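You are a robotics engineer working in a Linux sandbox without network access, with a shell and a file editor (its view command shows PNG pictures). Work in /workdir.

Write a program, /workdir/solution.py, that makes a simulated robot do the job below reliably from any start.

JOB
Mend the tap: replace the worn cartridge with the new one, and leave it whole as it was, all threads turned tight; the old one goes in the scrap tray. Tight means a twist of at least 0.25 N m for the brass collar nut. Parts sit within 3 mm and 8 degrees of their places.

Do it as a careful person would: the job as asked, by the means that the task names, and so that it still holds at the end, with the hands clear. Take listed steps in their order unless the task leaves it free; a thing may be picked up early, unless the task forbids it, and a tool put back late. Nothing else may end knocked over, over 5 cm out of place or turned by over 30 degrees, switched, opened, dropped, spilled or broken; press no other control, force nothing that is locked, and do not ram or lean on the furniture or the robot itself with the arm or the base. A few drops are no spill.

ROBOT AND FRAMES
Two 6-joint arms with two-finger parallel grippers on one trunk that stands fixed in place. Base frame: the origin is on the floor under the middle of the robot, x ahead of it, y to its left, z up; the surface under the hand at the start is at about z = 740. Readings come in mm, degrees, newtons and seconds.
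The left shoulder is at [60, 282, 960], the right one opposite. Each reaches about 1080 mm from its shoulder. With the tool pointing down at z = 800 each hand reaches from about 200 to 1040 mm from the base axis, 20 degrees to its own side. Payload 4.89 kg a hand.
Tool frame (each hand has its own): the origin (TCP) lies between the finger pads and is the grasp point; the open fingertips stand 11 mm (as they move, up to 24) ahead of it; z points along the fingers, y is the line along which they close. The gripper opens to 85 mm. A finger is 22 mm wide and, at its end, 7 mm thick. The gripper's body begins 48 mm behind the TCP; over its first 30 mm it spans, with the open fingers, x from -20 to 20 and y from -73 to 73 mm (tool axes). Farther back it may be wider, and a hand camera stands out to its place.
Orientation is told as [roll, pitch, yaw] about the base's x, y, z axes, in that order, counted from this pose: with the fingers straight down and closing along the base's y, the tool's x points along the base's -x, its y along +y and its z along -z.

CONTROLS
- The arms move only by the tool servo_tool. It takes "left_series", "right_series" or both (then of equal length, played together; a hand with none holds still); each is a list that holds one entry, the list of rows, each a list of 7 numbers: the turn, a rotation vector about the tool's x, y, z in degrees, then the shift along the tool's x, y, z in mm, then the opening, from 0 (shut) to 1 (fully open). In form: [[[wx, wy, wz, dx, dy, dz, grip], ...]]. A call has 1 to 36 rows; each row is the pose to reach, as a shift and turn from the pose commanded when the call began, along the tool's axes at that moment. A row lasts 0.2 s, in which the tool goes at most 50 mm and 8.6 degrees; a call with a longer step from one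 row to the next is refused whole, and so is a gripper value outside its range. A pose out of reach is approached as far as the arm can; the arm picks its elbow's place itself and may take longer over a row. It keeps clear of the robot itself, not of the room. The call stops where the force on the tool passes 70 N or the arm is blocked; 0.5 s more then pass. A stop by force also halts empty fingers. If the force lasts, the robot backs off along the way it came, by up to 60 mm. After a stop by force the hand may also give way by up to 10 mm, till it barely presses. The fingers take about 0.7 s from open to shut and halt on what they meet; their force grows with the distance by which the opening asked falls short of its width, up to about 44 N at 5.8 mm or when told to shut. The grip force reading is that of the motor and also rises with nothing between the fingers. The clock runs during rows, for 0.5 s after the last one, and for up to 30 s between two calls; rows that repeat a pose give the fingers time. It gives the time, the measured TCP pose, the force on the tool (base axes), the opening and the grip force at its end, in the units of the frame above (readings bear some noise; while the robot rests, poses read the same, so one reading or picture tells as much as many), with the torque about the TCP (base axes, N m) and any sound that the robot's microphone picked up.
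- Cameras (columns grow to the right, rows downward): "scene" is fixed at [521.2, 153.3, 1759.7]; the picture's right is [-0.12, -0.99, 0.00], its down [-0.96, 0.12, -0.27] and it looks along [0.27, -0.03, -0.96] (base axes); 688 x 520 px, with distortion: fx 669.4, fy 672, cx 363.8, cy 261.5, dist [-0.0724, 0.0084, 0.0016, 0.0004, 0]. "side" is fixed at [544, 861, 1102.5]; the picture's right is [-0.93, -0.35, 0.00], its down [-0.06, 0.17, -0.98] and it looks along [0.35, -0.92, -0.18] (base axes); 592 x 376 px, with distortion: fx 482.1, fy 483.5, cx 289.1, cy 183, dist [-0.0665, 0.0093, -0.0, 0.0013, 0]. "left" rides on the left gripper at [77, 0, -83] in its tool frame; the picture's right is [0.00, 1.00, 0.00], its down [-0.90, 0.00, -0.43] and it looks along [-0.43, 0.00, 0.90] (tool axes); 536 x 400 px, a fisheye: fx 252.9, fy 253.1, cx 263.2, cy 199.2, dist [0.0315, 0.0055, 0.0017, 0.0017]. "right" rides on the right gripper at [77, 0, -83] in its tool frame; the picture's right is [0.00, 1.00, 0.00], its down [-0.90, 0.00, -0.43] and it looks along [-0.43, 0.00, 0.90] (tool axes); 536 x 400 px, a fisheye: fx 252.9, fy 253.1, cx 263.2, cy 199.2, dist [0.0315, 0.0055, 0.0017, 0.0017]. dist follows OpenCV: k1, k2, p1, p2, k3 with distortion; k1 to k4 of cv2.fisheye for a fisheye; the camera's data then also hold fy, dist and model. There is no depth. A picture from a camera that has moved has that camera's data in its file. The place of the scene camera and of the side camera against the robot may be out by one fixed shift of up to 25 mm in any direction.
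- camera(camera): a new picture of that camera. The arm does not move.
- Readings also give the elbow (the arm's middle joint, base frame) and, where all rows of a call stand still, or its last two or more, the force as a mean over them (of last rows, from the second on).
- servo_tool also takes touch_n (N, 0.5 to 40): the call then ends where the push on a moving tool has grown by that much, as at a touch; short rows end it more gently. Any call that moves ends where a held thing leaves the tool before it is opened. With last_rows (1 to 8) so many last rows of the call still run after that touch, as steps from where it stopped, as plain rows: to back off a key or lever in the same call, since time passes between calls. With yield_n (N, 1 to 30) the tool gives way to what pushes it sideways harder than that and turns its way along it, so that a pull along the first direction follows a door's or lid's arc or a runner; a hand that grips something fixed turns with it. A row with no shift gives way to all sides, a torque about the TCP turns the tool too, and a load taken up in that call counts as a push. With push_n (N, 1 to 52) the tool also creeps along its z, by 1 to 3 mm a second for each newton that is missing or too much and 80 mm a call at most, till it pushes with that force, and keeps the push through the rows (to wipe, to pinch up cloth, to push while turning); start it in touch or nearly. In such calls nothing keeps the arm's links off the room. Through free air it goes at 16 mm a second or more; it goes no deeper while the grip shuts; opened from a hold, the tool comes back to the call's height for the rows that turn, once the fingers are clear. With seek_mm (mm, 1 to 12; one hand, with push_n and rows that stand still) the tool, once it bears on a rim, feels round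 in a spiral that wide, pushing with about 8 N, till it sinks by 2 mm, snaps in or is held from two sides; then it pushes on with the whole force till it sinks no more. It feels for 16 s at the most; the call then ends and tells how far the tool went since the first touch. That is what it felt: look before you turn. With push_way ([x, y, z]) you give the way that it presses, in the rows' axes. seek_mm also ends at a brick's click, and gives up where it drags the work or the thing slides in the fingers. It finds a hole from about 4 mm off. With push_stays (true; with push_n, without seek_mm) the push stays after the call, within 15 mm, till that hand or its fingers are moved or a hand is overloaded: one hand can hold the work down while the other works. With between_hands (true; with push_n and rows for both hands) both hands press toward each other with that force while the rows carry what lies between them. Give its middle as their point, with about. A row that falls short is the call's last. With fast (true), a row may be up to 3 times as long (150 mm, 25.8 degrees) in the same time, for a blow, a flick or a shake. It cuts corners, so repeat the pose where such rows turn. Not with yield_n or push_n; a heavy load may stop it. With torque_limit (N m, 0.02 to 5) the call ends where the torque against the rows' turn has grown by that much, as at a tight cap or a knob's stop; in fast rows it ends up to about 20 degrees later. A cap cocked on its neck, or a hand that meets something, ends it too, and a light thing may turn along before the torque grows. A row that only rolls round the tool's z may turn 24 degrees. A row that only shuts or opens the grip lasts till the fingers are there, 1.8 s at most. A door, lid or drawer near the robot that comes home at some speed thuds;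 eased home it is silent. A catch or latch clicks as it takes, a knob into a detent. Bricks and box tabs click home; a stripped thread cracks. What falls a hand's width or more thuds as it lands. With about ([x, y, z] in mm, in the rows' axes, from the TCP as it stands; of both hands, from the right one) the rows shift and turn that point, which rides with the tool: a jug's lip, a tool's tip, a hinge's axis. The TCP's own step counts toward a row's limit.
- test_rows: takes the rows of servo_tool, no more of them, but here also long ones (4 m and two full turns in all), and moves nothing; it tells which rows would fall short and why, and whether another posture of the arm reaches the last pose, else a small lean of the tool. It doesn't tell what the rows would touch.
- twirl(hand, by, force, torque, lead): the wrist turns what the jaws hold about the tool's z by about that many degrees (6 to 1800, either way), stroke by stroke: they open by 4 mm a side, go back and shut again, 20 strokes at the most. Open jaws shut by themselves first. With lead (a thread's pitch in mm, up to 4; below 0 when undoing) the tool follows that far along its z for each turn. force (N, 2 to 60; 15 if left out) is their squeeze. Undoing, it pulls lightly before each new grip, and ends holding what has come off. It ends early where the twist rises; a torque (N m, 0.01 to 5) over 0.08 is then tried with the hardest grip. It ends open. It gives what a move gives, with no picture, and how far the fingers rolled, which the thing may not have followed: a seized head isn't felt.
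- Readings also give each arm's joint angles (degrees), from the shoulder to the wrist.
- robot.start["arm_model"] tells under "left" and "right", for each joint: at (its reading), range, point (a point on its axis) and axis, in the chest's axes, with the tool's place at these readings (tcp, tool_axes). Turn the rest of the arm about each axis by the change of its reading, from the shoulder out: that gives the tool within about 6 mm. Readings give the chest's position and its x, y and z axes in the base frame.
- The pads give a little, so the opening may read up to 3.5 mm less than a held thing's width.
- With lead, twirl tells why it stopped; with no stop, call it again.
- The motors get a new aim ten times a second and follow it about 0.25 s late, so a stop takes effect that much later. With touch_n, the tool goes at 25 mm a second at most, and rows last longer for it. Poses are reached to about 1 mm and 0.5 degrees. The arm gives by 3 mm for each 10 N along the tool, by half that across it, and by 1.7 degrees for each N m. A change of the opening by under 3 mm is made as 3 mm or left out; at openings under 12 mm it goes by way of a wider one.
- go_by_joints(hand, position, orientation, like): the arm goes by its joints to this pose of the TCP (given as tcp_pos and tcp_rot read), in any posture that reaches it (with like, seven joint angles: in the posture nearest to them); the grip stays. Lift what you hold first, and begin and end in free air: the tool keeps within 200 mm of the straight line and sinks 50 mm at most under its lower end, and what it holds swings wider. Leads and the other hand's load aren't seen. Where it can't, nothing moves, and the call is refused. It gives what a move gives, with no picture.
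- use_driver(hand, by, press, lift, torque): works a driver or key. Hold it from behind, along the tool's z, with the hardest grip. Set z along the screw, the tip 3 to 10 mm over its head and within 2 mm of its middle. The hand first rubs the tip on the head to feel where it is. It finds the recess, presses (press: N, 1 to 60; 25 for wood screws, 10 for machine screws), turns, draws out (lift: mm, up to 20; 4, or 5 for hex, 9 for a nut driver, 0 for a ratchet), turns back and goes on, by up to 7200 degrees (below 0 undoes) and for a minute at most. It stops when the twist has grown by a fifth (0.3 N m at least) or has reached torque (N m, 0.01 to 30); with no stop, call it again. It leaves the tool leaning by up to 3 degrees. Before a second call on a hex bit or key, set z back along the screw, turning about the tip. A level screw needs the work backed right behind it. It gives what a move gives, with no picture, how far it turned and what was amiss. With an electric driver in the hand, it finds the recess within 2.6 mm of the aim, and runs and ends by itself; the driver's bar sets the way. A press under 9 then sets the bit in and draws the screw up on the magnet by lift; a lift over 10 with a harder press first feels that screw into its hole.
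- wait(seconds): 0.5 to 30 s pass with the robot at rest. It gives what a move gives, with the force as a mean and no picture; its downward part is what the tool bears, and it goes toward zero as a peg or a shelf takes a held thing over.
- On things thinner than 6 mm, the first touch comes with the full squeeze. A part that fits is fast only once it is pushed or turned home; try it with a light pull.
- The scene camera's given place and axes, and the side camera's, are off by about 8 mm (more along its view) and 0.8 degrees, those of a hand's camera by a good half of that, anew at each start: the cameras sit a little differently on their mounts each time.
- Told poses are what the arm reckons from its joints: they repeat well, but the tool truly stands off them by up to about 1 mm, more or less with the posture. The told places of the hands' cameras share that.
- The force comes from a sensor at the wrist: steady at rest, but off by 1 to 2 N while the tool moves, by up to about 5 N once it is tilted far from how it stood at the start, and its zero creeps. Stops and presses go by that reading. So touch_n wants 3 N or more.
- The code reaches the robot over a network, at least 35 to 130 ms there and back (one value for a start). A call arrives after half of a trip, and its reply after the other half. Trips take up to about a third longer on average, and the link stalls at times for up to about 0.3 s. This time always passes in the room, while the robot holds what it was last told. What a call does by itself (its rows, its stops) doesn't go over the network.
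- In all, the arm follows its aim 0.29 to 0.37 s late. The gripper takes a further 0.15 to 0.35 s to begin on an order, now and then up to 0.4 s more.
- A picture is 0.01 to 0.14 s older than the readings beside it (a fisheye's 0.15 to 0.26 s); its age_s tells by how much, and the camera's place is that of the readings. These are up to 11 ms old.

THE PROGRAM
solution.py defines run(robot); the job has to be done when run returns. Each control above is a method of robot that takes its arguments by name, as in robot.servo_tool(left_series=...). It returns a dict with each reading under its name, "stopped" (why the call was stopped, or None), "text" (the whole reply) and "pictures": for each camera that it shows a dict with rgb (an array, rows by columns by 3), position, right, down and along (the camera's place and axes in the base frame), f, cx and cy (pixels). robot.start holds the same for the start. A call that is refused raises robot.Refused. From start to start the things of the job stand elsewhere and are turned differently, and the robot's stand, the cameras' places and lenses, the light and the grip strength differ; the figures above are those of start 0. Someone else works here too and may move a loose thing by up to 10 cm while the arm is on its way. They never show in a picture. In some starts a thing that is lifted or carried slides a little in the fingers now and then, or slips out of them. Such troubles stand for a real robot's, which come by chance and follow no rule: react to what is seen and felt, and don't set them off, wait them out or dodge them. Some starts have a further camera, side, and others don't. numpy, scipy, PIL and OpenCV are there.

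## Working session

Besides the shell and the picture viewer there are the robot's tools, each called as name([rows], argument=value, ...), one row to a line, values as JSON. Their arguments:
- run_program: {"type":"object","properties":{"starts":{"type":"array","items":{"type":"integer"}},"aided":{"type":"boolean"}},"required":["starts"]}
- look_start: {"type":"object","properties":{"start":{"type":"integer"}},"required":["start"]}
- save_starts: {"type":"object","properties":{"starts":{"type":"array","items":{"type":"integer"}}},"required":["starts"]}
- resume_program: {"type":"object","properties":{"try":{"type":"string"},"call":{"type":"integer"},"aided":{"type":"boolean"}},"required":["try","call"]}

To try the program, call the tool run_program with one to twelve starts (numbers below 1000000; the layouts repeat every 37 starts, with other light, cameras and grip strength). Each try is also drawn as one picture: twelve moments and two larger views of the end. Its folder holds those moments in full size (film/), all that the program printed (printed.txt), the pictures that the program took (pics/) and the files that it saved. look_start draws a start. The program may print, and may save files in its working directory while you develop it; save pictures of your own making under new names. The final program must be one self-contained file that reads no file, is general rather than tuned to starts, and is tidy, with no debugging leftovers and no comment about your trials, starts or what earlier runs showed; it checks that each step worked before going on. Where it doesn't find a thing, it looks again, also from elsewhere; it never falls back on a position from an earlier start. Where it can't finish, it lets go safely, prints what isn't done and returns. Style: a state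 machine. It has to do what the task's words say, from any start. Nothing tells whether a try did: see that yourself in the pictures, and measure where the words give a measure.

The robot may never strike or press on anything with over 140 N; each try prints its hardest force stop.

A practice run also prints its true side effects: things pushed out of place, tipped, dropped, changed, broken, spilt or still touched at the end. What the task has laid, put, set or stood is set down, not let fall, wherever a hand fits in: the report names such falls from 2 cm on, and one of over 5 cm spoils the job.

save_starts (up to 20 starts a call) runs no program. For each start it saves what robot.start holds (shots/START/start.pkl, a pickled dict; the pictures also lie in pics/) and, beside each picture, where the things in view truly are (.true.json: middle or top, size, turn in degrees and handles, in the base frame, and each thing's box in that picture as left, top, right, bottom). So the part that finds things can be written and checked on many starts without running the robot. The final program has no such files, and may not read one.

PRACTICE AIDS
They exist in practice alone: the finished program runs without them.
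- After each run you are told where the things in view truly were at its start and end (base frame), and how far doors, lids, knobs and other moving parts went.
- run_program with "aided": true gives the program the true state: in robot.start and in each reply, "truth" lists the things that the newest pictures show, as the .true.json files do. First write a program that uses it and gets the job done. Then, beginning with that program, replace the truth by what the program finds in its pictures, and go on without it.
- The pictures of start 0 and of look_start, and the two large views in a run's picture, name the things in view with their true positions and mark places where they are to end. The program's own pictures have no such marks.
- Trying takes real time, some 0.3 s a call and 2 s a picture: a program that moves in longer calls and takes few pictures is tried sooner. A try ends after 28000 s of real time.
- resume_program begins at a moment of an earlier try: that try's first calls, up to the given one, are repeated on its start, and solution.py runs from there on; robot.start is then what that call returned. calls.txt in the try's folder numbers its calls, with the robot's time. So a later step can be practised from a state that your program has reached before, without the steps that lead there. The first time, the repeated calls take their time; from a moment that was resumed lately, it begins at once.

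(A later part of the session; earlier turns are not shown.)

```bash
cd /workdir && sed -n 480,960p solution.py
```

```text
        offset = self.mirror * self.OFFSET / max(length(last[:2] - self.pivot[:2]), self.OFFSET)
        outward = heading(self.azimuth(last[:2]) + math.degrees(math.asin(offset)))
        cos, sin = heading(bearing([-fingers[2], fingers[:2] @ outward]))
        second = last - self.WRIST * at(cos * outward, sin)
        return np.array([last, second, second + at(turned(outward, 90), 0) * self.mirror * self.OFFSET])

    def spare_reach(self, pose):
        """By how much the stretched arm would reach beyond a pose."""
        span = self.wrist(pose)[2] - self.pivot
        return math.sqrt(self.SPAN ** 2 - span[2] ** 2) - length(span[:2])

    def nearest(self, pose):
        return pose + np.r_[min(0.0, self.spare_reach(pose)) * heading(self.azimuth(pose[:2])), np.zeros(4)]

    def play(self, poses, **guard):
        axes = tool_axes(self.aim)
        rows = [np.r_[Rotation.from_matrix(axes.T @ tool_axes(pose)).as_rotvec(degrees=True),
                      (pose[:3] - self.aim[:3]) @ axes, self.opening / FULL_OPENING].tolist() for pose in poses]
        self.read(self.robot.servo_tool(**{f"{self.side}_series": [rows]}, **guard))
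        way, short = poses[-1] - self.aim, poses[-1] - self.pose
        if not self.stopped and (length(short[:3]) > 20 or length(short[3:]) > 10):
            self.stopped = "fell short"
        if "row's line" in self.stopped and way.any():
            self.aim = self.aim + way * ((self.pose - self.aim) @ way) / (way @ way)
        elif self.stopped or "push_n" in guard:
            self.aim = self.pose
        else:
            self.aim = poses[-1]
        self.check_hold()

    def check_hold(self):
        if self.held_width and (self.width < self.held_width - 5 or "left the tool" in self.stopped):
            self.held_width, self.aim = None, self.pose
            raise Dropped

    def follow(self, poses, **guard):
        """Go through the poses; tells whether nothing stopped the hand."""
        while poses:
            count = sum(length(pose[3:] - self.aim[3:]) < 170 for pose in poses[:36])
            self.play(poses[:count], **guard)
            if self.stopped:
                return False
            poses = poses[count:]
        return True

    def go(self, poses, **guard):
        if not self.follow(poses, **guard):
            raise Blocked

    def move(self, goal, step=40.0, turn=8.0, **guard):
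        return self.follow(steps(self.aim, goal, step, turn), **guard)

    def rise(self, by, step=40.0, **guard):
        return self.move(at_height(self.aim, self.aim[2] + by), step, **guard)

    def feel_down(self, z, force=5.0, step=2.0):
        """Sink to z or until the hand bears on something with that force; gives the height reached."""
        self.move(at_height(self.aim, z), step, touch_n=force)
        return self.pose[2]

    def press(self, force, poses):
        """Push down with that force through the poses, then rise by more than the arm has given way."""
        self.play(poses, push_n=force, push_way=(-UP @ tool_axes(self.aim)).tolist())
        self.rise(0.7 * force, 8.0)
        self.aim = self.pose

    def travel(self, goal):
        """Rise to the height of a pose, then go to it, or as near to it as the arm reaches."""
        if self.aim[2] < goal[2] - 1:
            self.go(steps(self.aim, self.nearest(at_height(self.aim, goal[2])), 40.0))
        self.go([self.nearest(pose) for pose in steps(self.aim, self.nearest(goal), 40.0)])

    def settle(self):
        """Command the aim outright, which rids it of the errors that relative moves gather."""
        self.read(self.robot.go_by_joints(hand=self.side, position=self.aim[:3].tolist(),
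                                          orientation=wrap(self.aim[3:]).tolist(), like=list(self.joints)))
        self.aim = np.r_[self.aim[:5], self.pose[5] + wrap(self.aim[5] - self.pose[5])]
        self.check_hold()

    def park(self):
        self.travel(np.r_[self.rest, np.zeros(3)])

    def open_to(self, opening):
        self.opening, self.held_width = opening, None
        self.play([self.aim])

    def grip(self, width, tolerance=3.0):
        """Shut the fingers; tells whether they hold something of that width."""
        self.open_to(0.0)
        if abs(self.width - width) < tolerance:
            self.held_width = min(width, self.width)
        return self.held_width is not None

    def twirl(self, **settings):
        self.held_width = None
        self.read(self.robot.twirl(hand=self.side, **settings))
        self.aim = self.pose
        self.opening = min(self.width, FULL_OPENING)

    def look(self):
        self.play([self.aim])
        return View(self.robot.camera(camera=self.side)["pictures"][self.side], self.trim)

    def look_down_at(self, xy, yaw=None, z=TRAVEL_Z):
        yaw = self.azimuth(xy) if yaw is None else yaw
        self.travel(pose_at(xy + CAMERA_ARM * heading(yaw), z, yaw))
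        return self.look()


# ---------------------------------------------------------------------------- the parts

class Place(Enum):
    TAP = "on the tap"
    BENCH = "on the bench"
    TRAY = "in the scrap tray"
    HAND = "in the hand"


ANY_WAY = tuple(range(-180, 180, 10))
ACROSS = (0, 180)


@dataclass
class Swing:
    """A turn in the hand that stands a fallen part up, or tips it so far that it settles on its foot."""
    heights: tuple          # of the point gripped: as the part lies, and after a quarter turn
    leans: tuple            # of the hand, from and to
    roll: float = 0.0       # of the hand at the end
    width: float = None     # at the point gripped, unless the part is also carried by that


@dataclass(eq=False)
class Lie:
    """A way in which a part rests on the bench.  On its side, a round part has its top towards +x."""
    look: Look
    height: float
    width: float            # between the fingers that carry it
    hold: float             # height of the upright hand that grips it
    twists: tuple = ANY_WAY  # yaws of the hand, less its own, at which it can be gripped
    swing: Swing = None
    spine: tuple = (0, 0)   # from and to which x it stretches, less its radius
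    grip_x: float = 0.0     # where it is gripped to be carried


@dataclass(eq=False)
class Part:
    name: str
    lies: list              # the upright one first
    edges: np.ndarray
    seat: float             # height of its foot over the bench when it sits on the tap
    radius: float
    feeler: float           # opening at which the fingertips bear on its top
    entry: float            # if it catches higher than this over its seat, it has missed
    push_fit: bool = False
    snaps: bool = False
    place: Place = Place.TAP
    home_z: float = None    # the height of its foot as felt before it came off
    xy: np.ndarray = None
    yaw: float = 0.0
    twist: float = 0.0      # the yaw, less its own, and the lean of the hand that holds it
    lean: float = 0.0
    tumbled: bool = False   # whether it may have turned over in a fall
    measured: bool = False  # whether its place is known well enough for it to be fitted

    def __post_init__(self):
        self.upright = self.lie = self.lies[0]

    @property
    def extent(self):
        return self.radius + max(map(abs, self.lie.spine))

    def spine(self):
        return self.xy + np.linspace(*self.lie.spine, 7)[:, None] * heading(self.yaw)

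    def top_points(self):
        """Where fingertips can be set on it, the best places first."""
        beside = [self.xy + 0.4 * self.radius * heading(yaw) for yaw in range(0, 360, 60)]
        return list(self.spine()[[0, 6, 3]]) if any(self.lie.spine) else [self.xy] + beside

    def grip_pose(self, xy, yaw):
        """The pose of the hand that holds it, were it resting on the bench there."""
        height = self.lie.hold - PINCH + 9 * abs(heading(self.lean)[1])
        return pinching(xy + self.lie.grip_x * heading(yaw), height, yaw + self.twist, self.lean)


def tap_parts():
    """Lever, dome cover, stop ring, collar nut, worn cartridge and new cartridge."""
    lever = [Lie(LEVER_LOOK, 23, 44, 25, (0, -20, 20, 160, 180, 200), spine=(-65, 0)),
             Lie(LEVER_FLIPPED_LOOK, 25, 44, 34, ANY_WAY, Swing((13, 60), (-65, 68), width=27), (-38, 27), -38)]
    lever += [Lie(look, 44, 10, 30, ACROSS, Swing((18, 19), (0, 0), -50 * side), (-38, 27))
              for side, look in LEVER_SIDE_LOOKS.items()]
    dome = [Lie(DOME_LOOK, 31, 54, 24),
            Lie(DOME_FLIPPED_LOOK, 32, 54, 30, ANY_WAY, Swing((22, 27), (-71, 60))),
            Lie(DOME_EDGE_LOOK, 54, 54, 38, ACROSS, Swing((27, 16), (-40, 40)))]
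    ring = [Lie(RING_LOOK, 8, 33.6, 24.5),
            Lie(RING_EDGE_LOOK, 34, 33.6, 30, ACROSS, Swing((17, 4), (-25, 25))),
            Lie(RING_LOOK, 8, 33.6, 24.5, ANY_WAY, Swing((12, 17), (-60, 60)))]
    nut = [Lie(NUT_LOOK, 17, 48.4, 24),
           Lie(NUT_FLIPPED_LOOK, 17, 48.4, 24, ANY_WAY, Swing((13, 24), (-65, 58))),
           Lie(NUT_EDGE_LOOK, 48, 48.4, 36, ACROSS, Swing((24, 9), (-35, 35)))]
    worn = [Lie(WORN_LOOK, 70, 25, 62.5), Lie(WORN_LYING_LOOK, 38, 36, 28, ACROSS, spine=(0, 34))]
    new = [Lie(NEW_LOOK, 70, 25, 62.5),
           Lie(NEW_LYING_LOOK, 38, 36, 28, ACROSS, Swing((17.5, 18), (-48, 40)), (0, 34))]
    return [
        Part("lever", lever, DOT_EDGES, seat=121, radius=22, feeler=20, entry=10.5, push_fit=True, snaps=True),
        Part("dome cover", dome, DOME_EDGES, seat=88, radius=27, feeler=28, entry=12, push_fit=True, snaps=True),
        Part("stop ring", ring, RING_EDGES, seat=105, radius=17, feeler=28, entry=8),
        Part("collar nut", nut, NUT_EDGES, seat=88, radius=24, feeler=34, entry=13),
        Part("worn cartridge", worn, CARTRIDGE_EDGES, seat=66, radius=20, feeler=0, entry=30, push_fit=True),
        Part("new cartridge", new, CARTRIDGE_EDGES, seat=66, radius=20, feeler=0, entry=30, push_fit=True,
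             place=Place.BENCH),
    ]


@dataclass
class Obstacle:
    """All within a radius of a level line, between two heights over the bench."""
    start: np.ndarray
    end: np.ndarray
    radius: float
    top: float
    bottom: float = -math.inf

    def beside(self, xy):
        way = self.end - self.start
        share = np.clip((xy - self.start) @ way / max(way @ way, 1e-9), 0, 1)
        return length(xy - self.start - share[..., None] * way) - self.radius

    def distance(self, points):
        heights = points[:, 2] - BENCH_Z
        return np.max([self.beside(points[:, :2]), heights - self.top, self.bottom - heights], axis=0).min()


# ---------------------------------------------------------------------------- the job

class State(Enum):
    SURVEY = auto()
    GAUGE = auto()
    CHOOSE = auto()
    TAKE_OFF = auto()
    LAY_DOWN = auto()
    SCRAP = auto()
    FIND = auto()
    CHECK_FACE = auto()
    STAND_UP = auto()
    PICK_UP = auto()
    DRAG_CLEAR = auto()
    FIT = auto()
    TIGHTEN = auto()
    CHECK_SEAT = auto()
    ALIGN = auto()
    RECOVER = auto()
    LET_GO = auto()
    WITHDRAW = auto()
    END = auto()


MISSING = 3.5               # a part is not on the tap if the fingertips get this far below its top
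NUT_PITCH = 1.5
NUT_THREAD = 5.0            # how far the nut sinks from resting on its thread to tight
NUT_TORQUE = 0.6            # N m
STROKE = 300.0              # turn of the wrist with one grip on the nut
PUSH = 52.0                 # force that takes a push fit home
LEAN_CHOICES = (0, -20, 20, -35, 35, -50)
SWING_WAYS = (65, 50, 78)   # yaws off the arm's line at which a far leaning hand clears its own wrist
UPRIGHT_FAVOUR = 0.08       # how much better another lie has to match before it is believed
PATIENCE = 30               # choices that one step of the plan may take


def winding_cost(wound):
    return 2 * lack(125, wound) + 200 * lack(162, wound)


class Repair:
    def __init__(self, robot):
        self.robot = robot
        self.arms = [Arm(robot, side) for side in ("left", "right")]
        self.arm = self.fitter = self.scrapper = self.arms[0]   # the arm at work, for the tap, for the tray
        self.parts = tap_parts()
        self.lever, self.dome, self.ring, self.nut, self.worn, self.new = self.parts
        covers = [self.lever, self.dome, self.ring, self.nut]
        self.plan = ([(part, Place.BENCH) for part in covers] + [(self.worn, Place.TRAY), (self.new, Place.TAP)]
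                     + [(part, Place.TAP) for part in reversed(covers)])
        self.part, self.goal = self.plan[0]
        self.scene = self.tap = self.tray = self.leaflet = None
        self.choices = 0            # made for the present step of the plan
        self.false_taps = []        # places that looked like the tap from afar only
        self.taken_spots = []       # (place, radius) where nothing more is to be laid down
        self.vain_poses = []        # from which the part in turn could not be taken
        self.laid_for_swing = None  # where the fallen part was put to be stood up

    def run(self):
        handlers = {
            State.SURVEY: self.survey, State.GAUGE: self.gauge, State.CHOOSE: self.choose,
            State.TAKE_OFF: self.take_off, State.LAY_DOWN: self.lay_down, State.SCRAP: self.scrap,
            State.FIND: self.find, State.CHECK_FACE: self.check_face, State.STAND_UP: self.stand_up,
            State.PICK_UP: self.pick_up, State.DRAG_CLEAR: self.drag_clear, State.FIT: self.fit,
            State.TIGHTEN: self.tighten, State.CHECK_SEAT: self.check_seat, State.ALIGN: self.align,
            State.RECOVER: self.recover, State.LET_GO: self.let_go, State.WITHDRAW: self.withdraw,
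        }
        ways_out = {State.LET_GO: State.WITHDRAW, State.WITHDRAW: State.END}
        state = State.SURVEY
        while state is not State.END:
            try:
                state = handlers[state]()
            except Dropped:
                print(f"The {self.part.name} slipped out of the fingers.")
                state = ways_out.get(state, State.RECOVER)
            except Blocked:
                print(f"The {self.arm.side} arm met something on its way.")
                state = ways_out.get(state, State.WITHDRAW if state in (State.SURVEY, State.GAUGE) else State.CHOOSE)
            except (Stuck, self.robot.Refused) as trouble:
                print(f"Cannot go on: {trouble}.")
                state = ways_out.get(state, State.LET_GO)
        for part, goal in self.plan:
            print(f"Not done: {part.name} to be put {goal.value}.")
        if not self.plan:
            print("The tap is mended.")

    # ------------------------------------------------------------------------ states

    def survey(self):
        """Find the tap roughly, and choose the arm that reaches it best."""
        self.scene = self.look_over_bench()
        middle = np.array([700.0, 0.0])
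        self.tap = match(self.scene, TAP_LOOK, middle, 650, 5, BENCH_Z, np.arange(-60, 61, 5), self.false_taps)
        self.arm = self.fitter = max(self.arms, key=lambda arm: arm.spare_reach(pose_at(self.tap.xy, TRAVEL_Z)))
        return State.GAUGE

    def gauge(self):
        """Measure the tap, and with it the cameras, on the two dots of the lever; then place all else."""
        arm, foot_z = self.arm, BENCH_Z + self.lever.seat
        views = [arm.look_down_at(self.tap.xy, self.tap.yaw, TRAVEL_Z + 100)]
        tap = match(views[0], TAP_LOOK, self.tap.xy, 80, 2.5, BENCH_Z, self.tap.yaw + np.arange(-14, 15, 2))
        views.append(arm.look_down_at(tap.xy, tap.yaw))
        for turn in (-50, -100, 100, 50, 0):
            arm.travel(pose_at(tap.xy, TRAVEL_Z, tap.yaw + turn))
            views.append(arm.look())
        marks = {}
        for view in views:
            hub = match(view, LEVER_LOOK, tap.xy, 35, 0.5, foot_z, [tap.yaw])
            if hub.score > 0.65:
                hub = trace_upright(view, DOT_EDGES, hub, foot_z)
                marks[view] = at(hub.xy + 4 * heading(hub.yaw), foot_z + self.lever.upright.height)
        trim, mark, worst = fit_trim(marks) if len(marks) > 3 else (None, None, math.inf)
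        if worst > 2.0:
            self.false_taps.append(Obstacle(self.tap.xy, self.tap.xy, 20 * len(self.false_taps) - 8, 0))
            if len(self.false_taps) > 5:
                raise Stuck("the tap is not to be found")
            return State.SURVEY
        views[0].set_trim(trim)
        arm.trim, tap.xy = trim, mark - 4 * heading(tap.yaw)
        tap.yaw = trace_upright(views[0], PLATE_EDGES, tap, BENCH_Z).yaw
        tap.xy = mark - 4 * heading(tap.yaw)
        self.scene.position += at(tap.xy - self.tap.xy, 0)
        self.tap, self.scrapper = tap, arm
        self.tray = match(self.scene, TRAY_LOOK, tap.xy, 650, 6, BENCH_Z)
        self.new.xy = match(self.scene, NEW_LOOK, tap.xy, 450, 2.5, BENCH_Z).xy
        self.leaflet = match(self.scene, LEAFLET_LOOK, tap.xy, 300, 5, BENCH_Z, tap.yaw + np.arange(-40, 41, 2.5))
        return State.CHOOSE

    def choose(self):
        """Pick the next state from where the part in turn is and where it has to go."""
        if not self.plan:
            return State.WITHDRAW
        self.part, self.goal = part, goal = self.plan[0]
        self.choices += 1
        if self.choices > PATIENCE:
            raise Stuck(f"the {part.name} will not go {goal.value}")
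        if part.place is not Place.HAND:
            return State.TAKE_OFF if part.place is Place.TAP else State.FIND
        if goal is Place.TRAY and self.arm is self.scrapper and not part.lean:
            return State.SCRAP
        if goal is Place.TAP and self.arm is self.fitter and part.measured:
            return State.FIT
        return State.LAY_DOWN

    def take_off(self):
        """Pull the part off the tap; the nut is unscrewed first."""
        arm, part = self.use(self.fitter), self.part
        foot_z = self.feel_foot()
        if part.home_z is None:
            if abs(foot_z - BENCH_Z - part.seat) > 5:
                raise Stuck(f"the {part.name} is not felt on the tap")
            part.home_z = foot_z
        elif foot_z < part.home_z - MISSING:
            return State.RECOVER
        self.straddle(foot_z)
        if not (arm.grip(part.upright.width, 5.0) and (part is not self.nut or self.unscrew())
                and arm.rise(min(30, TRAVEL_Z - arm.aim[2]), 2.5)):
            arm.open_to(part.upright.width + 20)
            return State.CHOOSE
        part.place, part.lie, part.twist, part.lean, part.measured = Place.HAND, part.upright, 0.0, 0.0, False
        self.new.home_z = self.worn.home_z
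        return State.CHOOSE

    def lay_down(self):
        """Set the part on a bare spot in reach of the arm that needs it next, or where it can be stood up."""
        part = self.part
        fallen = part.lie is not part.upright and part is not self.worn
        xy, yaw = self.swing_spot() if fallen else self.bare_spot()
        self.laid_for_swing = Sighting(xy, yaw) if fallen else None
        pose = self.unwound(part.grip_pose(xy, yaw))
        self.carry(pose)
        if not self.set_down(pose):
            self.taken_spots.append((xy, 30))
            return State.CHOOSE
        part.xy, part.yaw = xy, yaw
        return self.step_done() if self.goal is Place.BENCH and not fallen else State.CHOOSE

    def scrap(self):
        """Set the worn cartridge in the tray, unless that has gone or the other arm reaches it much better."""
        self.find_tray()
        over = pose_at(self.tray.xy, BENCH_Z + 100)
        self.scrapper = max(self.arms, key=lambda arm: min(arm.spare_reach(over), -55) + 30 * (arm is self.arm))
        if self.arm is not self.scrapper:
            return State.CHOOSE
        pose = self.tray_pose(self.arm)
        self.carry(pose)
        floor = grid(self.tray.xy, 40, 2, BENCH_Z + 20)
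        moved = self.arm.look().colour_at("bench", floor).mean() > 0.15
        if (not moved or self.choices > 4) and self.set_down(pose):
            self.part.xy = self.tray.xy
        return State.CHOOSE

    def find(self):
        """Look for the loose part, from straight above where the arm reaches, and see how it lies."""
        part = self.part
        best = None
        for count, xy in enumerate(self.likely_places()):
            best = max(filter(None, [best, self.look_for_part(xy)]), key=lambda found: found[0].score)
            as_left = best[1].look is part.lie.look and length(best[0].xy - part.xy) < 25
            if best[0].score > (0.5 if as_left else 0.78 - 0.012 * count):
                break
        else:
            if best[0].score < 0.58:
                raise Stuck(f"the {part.name} is not to be found")
        seen, lie, view = best
        part.lie, part.xy, part.yaw, part.measured = lie, seen.xy, seen.yaw if lie.look.period else part.yaw, False
        if self.goal is Place.TRAY and self.in_tray(view):
            part.place = Place.TRAY
            return self.step_done()
        arm = self.use(self.picker(part.xy))
        if not arm.trim.any():
            self.trim_camera()
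            return State.CHOOSE
        if lie is part.upright:
            self.measure(view, seen)
            if part is self.ring and part.tumbled:
                return State.CHECK_FACE
        elif self.lies_for_swing():
            return State.STAND_UP
        if self.goal is Place.BENCH and part.measured and length(part.xy - self.tray.xy) > 110:
            return self.step_done()
        return State.PICK_UP

    def check_face(self):
        """Look closely which face of the fallen stop ring is up; without room for that, it is moved first."""
        arm, part = self.arm, self.part
        poses = [pose_at(part.xy, BENCH_Z + 42, arm.azimuth(part.xy) + turn) for turn in (65, 30, 0)]
        arm.opening, part.measured = part.lie.width + 22, False
        if any(map(self.hindrance, poses)):
            return State.PICK_UP
        self.approach(poses[0], 0)
        if any(arm.move(pose) and shows_chamfer(arm.look(), part.xy) for pose in poses):
            part.lie = part.lies[-1]
            return State.STAND_UP if self.lies_for_swing() else State.PICK_UP
        part.tumbled = False
        return State.CHOOSE

    def stand_up(self):
        """Swing a fallen part back onto its foot; a further try is made a little way off."""
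        arm, part, swing = self.arm, self.part, self.part.lie.swing
        width = swing.width or part.lie.width
        self.laid_for_swing = None
        self.taken_spots.append((part.xy, -80))
        start = self.unwound(pinching(part.xy, swing.heights[0], part.yaw, swing.leans[0]))
        tilts = np.linspace((swing.leans[0], 0), (swing.leans[1], swing.roll), 22)
        heights = [12 + abs(heading(length(tilt - tilts[0]))) @ swing.heights for tilt in tilts]
        arm.opening = width + 20
        arm.travel(at_height(start, TRAVEL_Z))
```

```bash
cd /workdir && sed -n 960,1422p solution.py
```

```text
        arm.travel(at_height(start, TRAVEL_Z))
        arm.settle()
        arm.move(start, 5.0, touch_n=6)
        if arm.pose[2] < start[2] + 6 and arm.grip(width):
            arm.go([pinching(part.xy, height, start[5], *tilt) for height, tilt in zip(heights, tilts)])
            arm.feel_down(arm.aim[2] - 24, 4.0, 1.5)
            arm.open_to(width + 4)
        arm.open_to(width + 20)
        arm.move(drawn_back(arm.aim, 70), 15.0)
        return State.CHOOSE

    def pick_up(self):
        """Take the part from the bench.

        A last look tells whether it is still there; every third try goes without, as the hand may hide it.
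        """
        arm, part, lie = self.arm, self.part, self.part.lie
        pose = self.plan_grip()
        if self.hindrance(pose) > 600 and self.way_out(self.obstacles(), 35).any():
            return State.DRAG_CLEAR
        self.vain_poses.append(pose)
        opening = arm.opening
        self.approach(pose, lie.height + FINGERTIP + 10 - lie.hold)
        if self.choices % 3:
            seen = match(arm.look(), lie.look, part.xy, 40, 1, BENCH_Z, [part.yaw])
            if seen.score < 0.2 or length(seen.xy - part.xy) > 8:
                return State.CHOOSE
        arm.move(pose, 4.0, touch_n=5)
        short = length(arm.pose[:3] - pose[:3])
        if short > 9 or not arm.grip(lie.width, 4.0):
            arm.open_to(opening)
            arm.move(drawn_back(pose, 70), 15.0)
            return State.CHOOSE
        self.vain_poses.clear()
        part.place = Place.HAND
        part.measured = part.measured and not part.lean and short < 2.5
        shift = self.way_out(self.tap_obstacles(), 5)
        if shift.any():
            arm.move(arm.aim + np.r_[shift, 2, np.zeros(3)], 5.0, touch_n=15)
        arm.rise(15, 5.0)
        return State.CHOOSE

    def drag_clear(self):
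        """Draw a part that the fingers cannot get round into the open, with their tips set on it."""
        arm, part = self.arm, self.part
        arm.opening = 0.0
        pose = min((self.unwound(pinching(xy, part.lie.height, yaw, lean))
                    for xy, yaw, lean in itertools.product(part.top_points(), range(0, 360, 30), LEAN_CHOICES)),
                   key=self.hindrance)
        self.vain_poses.append(pose)
        self.approach(pose, 25)
        arm.move(drawn_back(pose, 12 - part.lie.height), 2.0, touch_n=4)
        shift = self.way_out(self.obstacles(), 35)
        force = min(10.0 * len(self.vain_poses), 30.0)
        arm.press(force, steps(arm.aim, arm.aim + np.r_[shift, np.zeros(4)], 4.0))
        arm.move(drawn_back(arm.aim, 60), 15.0)
        part.xy = part.xy + shift
        return State.CHOOSE

    def fit(self):
        """Lower the part onto the tap, feeling round if it catches, and push it home."""
        arm, part = self.arm, self.part
        home = self.unwound(pose_at(self.tap.xy, part.home_z + part.upright.hold, self.tap.yaw + part.twist))
        self.carry(home)
        arm.settle()
        shifts = [(0, 0, turn) for turn in ((0, 4, -4) if part is self.lever else (0,))]
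        for dx, dy, turn in shifts + [(1.5, 0, 0), (-1.5, 0, 0), (0, 1.5, 0), (0, -1.5, 0), (3, 0, 0), (-3, 0, 0)]:
            arm.move(pose_at(self.tap.xy + turned((dx, dy), home[5]), arm.aim[2], home[5] + turn))
            if arm.feel_down(home[2] - 10, 6.0, 2.5) < home[2] + part.entry:
                break
            arm.rise(4)
        else:
            part.measured = False
            return State.CHOOSE
        if part.push_fit:
            arm.feel_down(min(home[2], arm.aim[2]) - 14, 30.0, 1.5)
        arm.open_to(part.upright.width + 20)
        part.place = Place.TAP
        return State.TIGHTEN if part is self.nut else State.CHECK_SEAT

    def tighten(self):
        """Run the nut down, if it rests square on its thread, until it takes the torque."""
        arm, part = self.arm, self.part
        foot_z = self.feel_foot()
        if not -2 < foot_z - part.home_z < NUT_THREAD + 2:
            return State.CHOOSE
        self.straddle(foot_z)
        for _ in range(4):
            arm.twirl(by=1800, force=30, lead=NUT_PITCH, torque=NUT_TORQUE)
            if "torque asked for" in arm.stopped:
                return State.CHECK_SEAT
        return State.CHOOSE

    def check_seat(self):
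        """The part has to sit as deep as it did at first; press on it until it has snapped in."""
        arm, part = self.arm, self.part
        excess = self.feel_foot() - part.home_z
        for _ in range(2):
            loose = part.snaps and "snap" not in "".join(arm.sounds[-1:])
            if part.push_fit and -2 < excess < part.entry and (excess > 0.7 or loose):
                arm.press(PUSH, [arm.aim] * 14)
                excess = self.feel_foot() - part.home_z
        if abs(excess) >= 1.5:
            return State.CHOOSE
        return State.ALIGN if part is self.new else self.step_done()

    def align(self):
        """Look down on the seated cartridge, and twist it until its lug lies in the middle of the slot."""
        arm, part = self.arm, self.part
        for tolerance in (2.0, 2.0, 3.0, 4.0):
            view = arm.look_down_at(self.tap.xy, self.tap.yaw)
            askew = trace_upright(view, KEYED_EDGES, self.tap, part.home_z).yaw - self.tap.yaw
            if abs(askew) < tolerance:
                return self.step_done()
            self.straddle(self.feel_foot())
            if arm.grip(part.upright.width):
                arm.move(arm.aim - np.r_[np.zeros(5), askew], turn=1.0, torque_limit=0.5)
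            arm.open_to(part.upright.width + 20)
        return State.CHOOSE

    def recover(self):
        """Work out whether a part that slipped still hangs in the fingers, is back on the tap or has fallen."""
        arm, part = self.arm, self.part
        aloft = length(arm.pose[:2] - self.tap.xy) > 30 and arm.pose[2] > BENCH_Z + part.lie.hold + 35
        if part.place is Place.HAND and aloft and arm.grip(30.0, 27.0):
            part.measured = False
            return State.LAY_DOWN
        part.place, part.xy, part.tumbled = Place.BENCH, arm.pose[:2], True
        arm.open_to(part.upright.width + 20)
        if arm is self.fitter and length(part.xy - self.tap.xy) < 250 and self.feel_foot() > part.home_z - MISSING:
            part.place = Place.TAP
            if self.goal is Place.TAP:
                return State.TIGHTEN if part is self.nut else State.CHECK_SEAT
        return State.CHOOSE

    def let_go(self):
        if self.arm.held_width:
            self.lay_down()
        return State.WITHDRAW

    def withdraw(self):
        self.arm.open_to(max(self.arm.opening, self.part.lie.width + 10))
        self.arm.park()
        return State.END

    # ------------------------------------------------------------------------ choosing

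    def step_done(self):
        self.plan.pop(0)
        self.choices, self.laid_for_swing = 0, None
        self.arm.sounds.clear()
        return State.CHOOSE

    def lies_for_swing(self):
        """Whether the fallen part lies as it was put to be stood up."""
        part, laid = self.part, self.laid_for_swing
        return laid is not None and length(part.xy - laid.xy) < 30 and abs(wrap(part.yaw - laid.yaw, 180)) < 12

    def use(self, arm):
        if arm is not self.arm:
            self.arm.park()
            self.arm = arm
        return arm

    def user(self):
        """The arm that is to take the part in turn to its goal."""
        return self.scrapper if self.goal is Place.TRAY else self.fitter

    def picker(self, xy):
        """The arm that takes the part from a place on the bench: the one that needs it, if it reaches."""
        over = pose_at(xy, BENCH_Z + self.part.upright.height + FINGERTIP + 10)
        if self.user().spare_reach(over) > 0:
            return self.user()
        return max(self.arms, key=lambda arm: arm.spare_reach(over))

    def tray_pose(self, arm):
        """The pose, leaning no more than the reach asks for, that sets the worn cartridge in the tray."""
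        yaw, lie = arm.azimuth(self.tray.xy), self.worn.lie
        far = arm.spare_reach(pose_at(self.tray.xy, BENCH_Z + lie.hold + 45)) < 0
        back = np.mean(lie.spine) * heading(self.worn.twist)[0] if any(lie.spine) else 15 * far
        xy = self.tray.xy - back * heading(yaw)
        for lean in range(0, 31, 2):
            pose = drawn_back(pose_at(xy, BENCH_Z + 4 + 17.5 * heading(lean)[1], yaw, lean), lie.hold)
            if arm.spare_reach(at_height(pose, pose[2] + 35)) > 0:
                break
        return pose

    def unwound(self, pose):
        """The same pose, as nearly as the wrist allows, with the yaw at which that is least wound."""
        ahead = self.arm.azimuth(pose[:2])
        return np.r_[pose[:5], ahead + np.clip(wrap(pose[5] - ahead), -168, 168)]

    def tap_obstacles(self):
        """Body, stem and spout."""
        tap = self.tap.xy
        return [Obstacle(tap, tap, 29, 120), Obstacle(tap, tap, 8, 138),
                Obstacle(tap, tap - 108 * heading(self.tap.yaw), 15, 66, 30)]

    def obstacles(self):
        """The tap, the tray's rim, the sloping leaflet and the other loose parts."""
        found = self.tap_obstacles()
        corners = self.tray.xy + turned([(70, 55), (-70, 55), (-70, -55), (70, -55)], self.tray.yaw)
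        found += [Obstacle(corners[k - 1], corners[k], 3, 24) for k in range(4)]
        if self.leaflet.score > 0.7:
            found += [Obstacle(*self.leaflet.xy + turned([(x, -200), (x, 200)], self.leaflet.yaw), 20, 1.3 * x)
                      for x in range(20, 221, 40)]
        return found + [Obstacle(*part.spine()[[0, -1]], part.radius, part.lie.height + 5)
                        for part in self.other_loose_parts()]

    def other_loose_parts(self):
        return [part for part in self.parts if part.place in (Place.BENCH, Place.TRAY) and part is not self.part]

    def rate_spots(self, arms, wanted):
        """A grid of spots, the bare bench round each, and what speaks against it for a part that wants room."""
        places = grid(self.tap.xy, 700, 5, BENCH_Z)
        xy = places[..., :2]
        bare = cv2.medianBlur((self.scene.colour_at("bench", places) > 0.5).astype(np.uint8), 3)
        room = bare = 5 * cv2.distanceTransform(bare, cv2.DIST_L2, 5)
        taken = [(self.tap.xy, 110), (self.tray.xy, 130)] + self.taken_spots
        taken += [(part.xy, part.extent + 25) for part in self.parts if part.place is Place.BENCH]
        for centre, radius in taken:
            room = np.minimum(room, length(xy - centre) - radius)
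        cost = length(xy - self.tap.xy) + 20 * lack(room, wanted) + 80 * lack(room, 50)
        for arm in arms:
            away = length(xy - arm.pivot[:2])
            cost += 5 * lack(190, abs(away - 620)) + 100 * lack(940 - away, wanted)
        return xy, bare, cost

    def bare_spot(self):
        """A spot and yaw for the part near the tap, in reach of this arm and of the one that needs it next."""
        xy, _, cost = self.rate_spots([self.arm, self.user()], 75)
        return xy[np.unravel_index(cost.argmin(), cost.shape)], self.tap.yaw

    def swing_spot(self):
        """A spot and yaw for the fallen part at which the wrist has room to swing across the arm."""
        arm = self.arm
        xy, bare, cost = self.rate_spots([arm], 120)
        outward = (xy - arm.pivot[:2]) / (length(xy - arm.pivot[:2])[..., None] + 1)
        ways = -arm.mirror * np.array(SWING_WAYS)
        costs = np.array([cost, cost + 100, cost + 100])
        for (number, way), aside in itertools.product(enumerate(ways), range(-260, 261, 65)):
            wrist = xy + aside * turned(outward, way)
            costs[number] += 2 * lack(sample(bare, (wrist - xy[0, 0]) / 5), 80)
            costs[number] += 20 * lack(length(wrist - arm.rest[:2] * [1, -1]), 300)
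            costs[number] += 200 * lack(850, length(wrist - arm.pivot[:2]))
            costs[number] += sum(lack(thing.beside(wrist), 100) * min(thing.top, 100) / 2 for thing in self.obstacles())
        number, row, column = np.unravel_index(costs.argmin(), costs.shape)
        spot_yaw = arm.azimuth(xy[row, column]) + ways[number]
        return xy[row, column], spot_yaw + 90 * arm.mirror * bool(self.part.lie.swing.roll)

    def room(self, pose):
        """The least distance of hand and wrist from the obstacles on their way into a pose."""
        hand = hand_points(self.arm.opening) @ tool_axes(pose).T
        way_in = np.vstack([hand + drawn_back(pose, back)[:3] for back in (0, 12, 24, 40, 70)])
        wrist = self.arm.wrist(pose)
        return min(min(thing.distance(way_in), thing.distance(wrist) - 70) for thing in self.obstacles())

    def hindrance(self, pose):
        """What speaks against a pose: too little room or reach, a wound or leaning wrist, a vain try of it."""
        room, wound = self.room(pose), abs(pose[5] - self.arm.azimuth(pose[:2]))
        tries = sum(length(pose[:3] - vain[:3]) < 10 and length(pose[3:] - vain[3:]) < 25 for vain in self.vain_poses)
        return (20 * lack(room, 10) + 200 * lack(room, 3) + 200 * lack(self.arm.spare_reach(pose), 0)
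                + winding_cost(wound) + (150 + abs(pose[4])) * bool(pose[4]) + 350 * tries)

    def plan_grip(self):
        """Choose twist, lean and opening of the hand: clear of all else, in reach, and as plain as may be."""
        arm, part = self.arm, self.part

        def adopt(choice):
            part.twist, part.lean, arm.opening = choice
            return self.unwound(part.grip_pose(part.xy, part.yaw))

        def cost(choice):
            hindrance = self.hindrance(adopt(choice))
            wound_at_tap = abs(wrap(self.tap.yaw + part.twist - self.fitter.azimuth(self.tap.xy)))
            return hindrance + winding_cost(wound_at_tap) * part.measured + abs(wrap(part.twist)) / 4 - arm.opening

        openings = part.lie.width + 22, part.lie.width + 12
        return adopt(min(itertools.product(part.lie.twists, LEAN_CHOICES, openings), key=cost))

    def way_out(self, obstacles, margin):
        """The shortest level shift that takes the part that far clear of the obstacles, or as far as it can."""
        def room(shift):
            return min(thing.beside(self.part.spine() + shift).min() for thing in obstacles) - self.part.radius

        def worth(shift):
            rooms = [room(share * shift) for share in np.linspace(0, 1, 5)]
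            return min(rooms[-1], margin) + 3 * min(0, min(rooms) - min(rooms[0], 0) + 1)

        if room(np.zeros(2)) >= margin:
            return np.zeros(2)
        return max((distance * heading(yaw) for distance in range(0, 100, 10) for yaw in range(0, 360, 15)), key=worth)

    # ------------------------------------------------------------------------ handling

    def feel_foot(self):
        """Touch the top of the part on the tap, again if the result is unforeseen; gives the height of its foot."""
        arm, part = self.arm, self.part
        above = part.upright.height + FINGERTIP
        arm.travel(pose_at(self.tap.xy, TRAVEL_Z + 10 * (part is self.new), self.tap.yaw))
        arm.settle()
        arm.open_to(part.feeler)
        heights = [BENCH_Z + part.seat]
        while len(heights) < 4:
            heights.append(arm.feel_down(heights[0] + above - 7) - above)
            arm.rise(4)
            if abs(heights[-1] - heights[-2]) < 1.2:
                break
            arm.settle()
        return heights[-1]

    def straddle(self, foot_z):
        """Bring the open fingers from the top of the part on the tap down to either side of it."""
        arm, lie = self.arm, self.part.upright
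        arm.open_to(lie.width + 20)
        arm.feel_down(foot_z + lie.hold, 8.0, 5.0)

    def unscrew(self):
        """Turn the gripped nut back under a light pull until it comes away; tells whether it did."""
        arm, z, width = self.arm, self.arm.aim[2], self.nut.upright.width
        middle = arm.azimuth(self.tap.xy)
        for _ in range(8):
            z += NUT_PITCH * (middle + STROKE / 2 - arm.aim[5]) / 360
            arm.move(pose_at(self.tap.xy, z + 2, middle + STROKE / 2), turn=20.0, torque_limit=2.5)
            if arm.move(at_height(arm.aim, z + 10), 2.0, touch_n=12):
                return True
            arm.open_to(width + 12)
            arm.move(pose_at(self.tap.xy, z, middle - STROKE / 2), turn=20.0)
            if not arm.grip(width):
                break
        return False

    def approach(self, pose, gap):
        """Come down from the travel height, at the last along the fingers, to that far short of a pose."""
        arm = self.arm
        entry = arm.nearest(drawn_back(pose, 70))
        arm.travel(at_height(entry, TRAVEL_Z))
        arm.settle()
        arm.go(steps(arm.aim, entry, 5.0), touch_n=10)
        arm.go(steps(entry, arm.nearest(drawn_back(pose, gap)), 5.0), touch_n=10)

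    def carry(self, goal):
        """Take the held part over a pose, no higher than it has to go over the tap and the things on the bench."""
        arm, part = self.arm, self.part
        low = BENCH_Z + 85 + part.lie.hold + abs(part.lean)

        def raised(pose):
            clear = length(pose[:2] - self.tap.xy) - part.extent - 55
            return arm.nearest(at_height(pose, min(max(TRAVEL_Z - clear, low), TRAVEL_Z)))

        start, end = raised(arm.aim), raised(goal)
        arm.go(steps(arm.aim, start, 20.0) + [start] + [raised(pose) for pose in steps(start, end, 20.0)])

    def set_down(self, pose):
        """Lower the held part until it rests, and let go if that is at about this pose; tells whether it was."""
        arm, part = self.arm, self.part
        if not arm.move(arm.nearest(at_height(pose, pose[2] + 21)), 5.0, touch_n=6):
            return False
        arm.feel_down(pose[2] - 10, 4.0)
        arm.open_to(part.lie.width + 20)
        part.place = Place.BENCH
        arm.move(arm.nearest(drawn_back(arm.aim, 35)))
        return True

    # ------------------------------------------------------------------------ finding

    def look_over_bench(self):
        for arm in self.arms:
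            arm.park()
        return View(self.robot.camera(camera="scene")["pictures"]["scene"])

    def find_tray(self):
        """Look sideways at the tray, past the fingers; if it has gone, look over the whole bench for it."""
        arm = self.arm
        for turn in (90, -90, 70, -70):
            ahead = arm.azimuth(self.tray.xy)
            view = arm.look_down_at(self.tray.xy - 110 * heading(ahead), ahead + turn * arm.mirror)
            seen = match(view, TRAY_LOOK, self.tray.xy, 160, 3, BENCH_Z)
            if seen.score > 0.55:
                self.tray = seen
                return
            scene = self.look_over_bench()
            scene.position = self.scene.position
            self.tray = match(scene, TRAY_LOOK, self.tap.xy, 700, 6, BENCH_Z)
        raise Stuck("the scrap tray is not to be found")

    def in_tray(self, view):
        """Whether the view shows the tray round the part."""
        tray = match(view, TRAY_LOOK, self.tray.xy, 110, 3, BENCH_Z)
        return tray.score > 0.55 and np.all(abs(turned(self.part.xy - tray.xy, -tray.yaw)) < [58, 43])

    def likely_places(self):
        """Where to look for the part: where it was, where the bench has changed, round the tap, and past glare."""
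        yield self.part.xy
        scene = self.look_over_bench()
        scene.position = self.scene.position
        places = grid(self.tap.xy, 700, 3, BENCH_Z + 15)
        covered = (self.scene.colour_at("bench", places) > 0.6) & (scene.colour_at("bench", places) < 0.4)
        count, labels = cv2.connectedComponents((cv2.blur(covered.astype(np.float32), (9, 9)) > 0.25).astype(np.uint8))
        blobs = [places[labels == label].mean(axis=0)[:2] for label in range(1, count)]
        unknown = [xy for xy in blobs if all(thing.beside(xy) > 10 for thing in self.standing_things())]
        hints = sorted(unknown, key=lambda xy: length(xy - self.part.xy))
        yield from hints[:6]
        yield from (self.tap.xy + 110 * heading(self.tap.yaw + yaw) for yaw in (-140, -50, 50, 140))
        yield self.tray.xy
        yield from (xy + [0, side] for xy in [self.part.xy] + hints[:2] for side in (-100, 100))
        yield from (self.tap.xy + 260 * heading(self.tap.yaw + yaw) for yaw in (-100, -140, 180, 140, 100))

    def standing_things(self):
        return [thing for thing in self.obstacles() if thing.bottom < 0]

    def look_from_above(self, xy):
        """A view of a place from straight above, or from as near to that as reach and room allow."""
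        arm = self.arm
        poses = [pose_at(xy + CAMERA_ARM * heading(yaw), z, yaw) for z in (TRAVEL_Z, TRAVEL_Z + 150)
                 for yaw in arm.azimuth(xy) + np.array([0, 130, -130])]
        arm.travel(max(poses, key=lambda pose: 10 * min(self.room(arm.nearest(pose)), 20)
                       + min(arm.spare_reach(pose), 0) - pose[2] / 5))
        return arm.look()

    def look_for_part(self, xy):
        """The best sighting of the part about a place, with the way it lies and the view that shows it."""
        found = None
        for _ in range(3):
            self.use(self.picker(xy))
            view = self.look_from_above(xy)
            behind_tap = Obstacle(self.tap.xy, self.tap.xy + 0.6 * (self.tap.xy - view.position[:2]), 29, 0)
            shun = self.standing_things() + [behind_tap]
            sightings = {lie: spot(view, lie.look, xy, 140, BENCH_Z, shun) for lie in self.part.lies}
            sightings[self.part.upright].score += UPRIGHT_FAVOUR
            lie, seen = max(sightings.items(), key=lambda item: item[1].score)
            if found and found[0].score > 0.85 and seen.score < 0.6:
                break
            found = seen, lie, view
            if seen.score < 0.52 or length(seen.xy - xy) < 20:
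                break
            xy = seen.xy
        return found

    def measure(self, view, seen):
        """Sharpen the place and yaw of the upright part, and judge whether they can be trusted."""
        part = self.part
        traced = trace_upright(view, part.edges, seen, BENCH_Z)
        part.xy, trust = traced.xy, 1.0
        if part is self.lever:
            part.yaw = traced.yaw
        if part is self.new:
            lug = lug_sighting(view, part.xy)
            part.yaw, trust = lug.yaw, lug.score
        beside_plate = np.max(abs(turned(part.xy - self.tap.xy, -self.tap.yaw)) - [55, 70]) > part.radius - 3
        part.measured = beside_plate and trust > 0.6 or self.choices > 8

    def trim_camera(self):
        """Trim the camera of the helping arm on the part, seen from three sides."""
        arm, part = self.arm, self.part
        views = [arm.look_down_at(part.xy, arm.azimuth(part.xy) + turn) for turn in (-110, 110, 0)]
        z = BENCH_Z + part.lie.height / 2
        marks = {view: at(spot(view, part.lie.look, part.xy, 30, BENCH_Z).xy, z) for view in views}
        arm.trim, part.xy, _ = fit_trim(marks)


def run(robot):
    Repair(robot).run()
```

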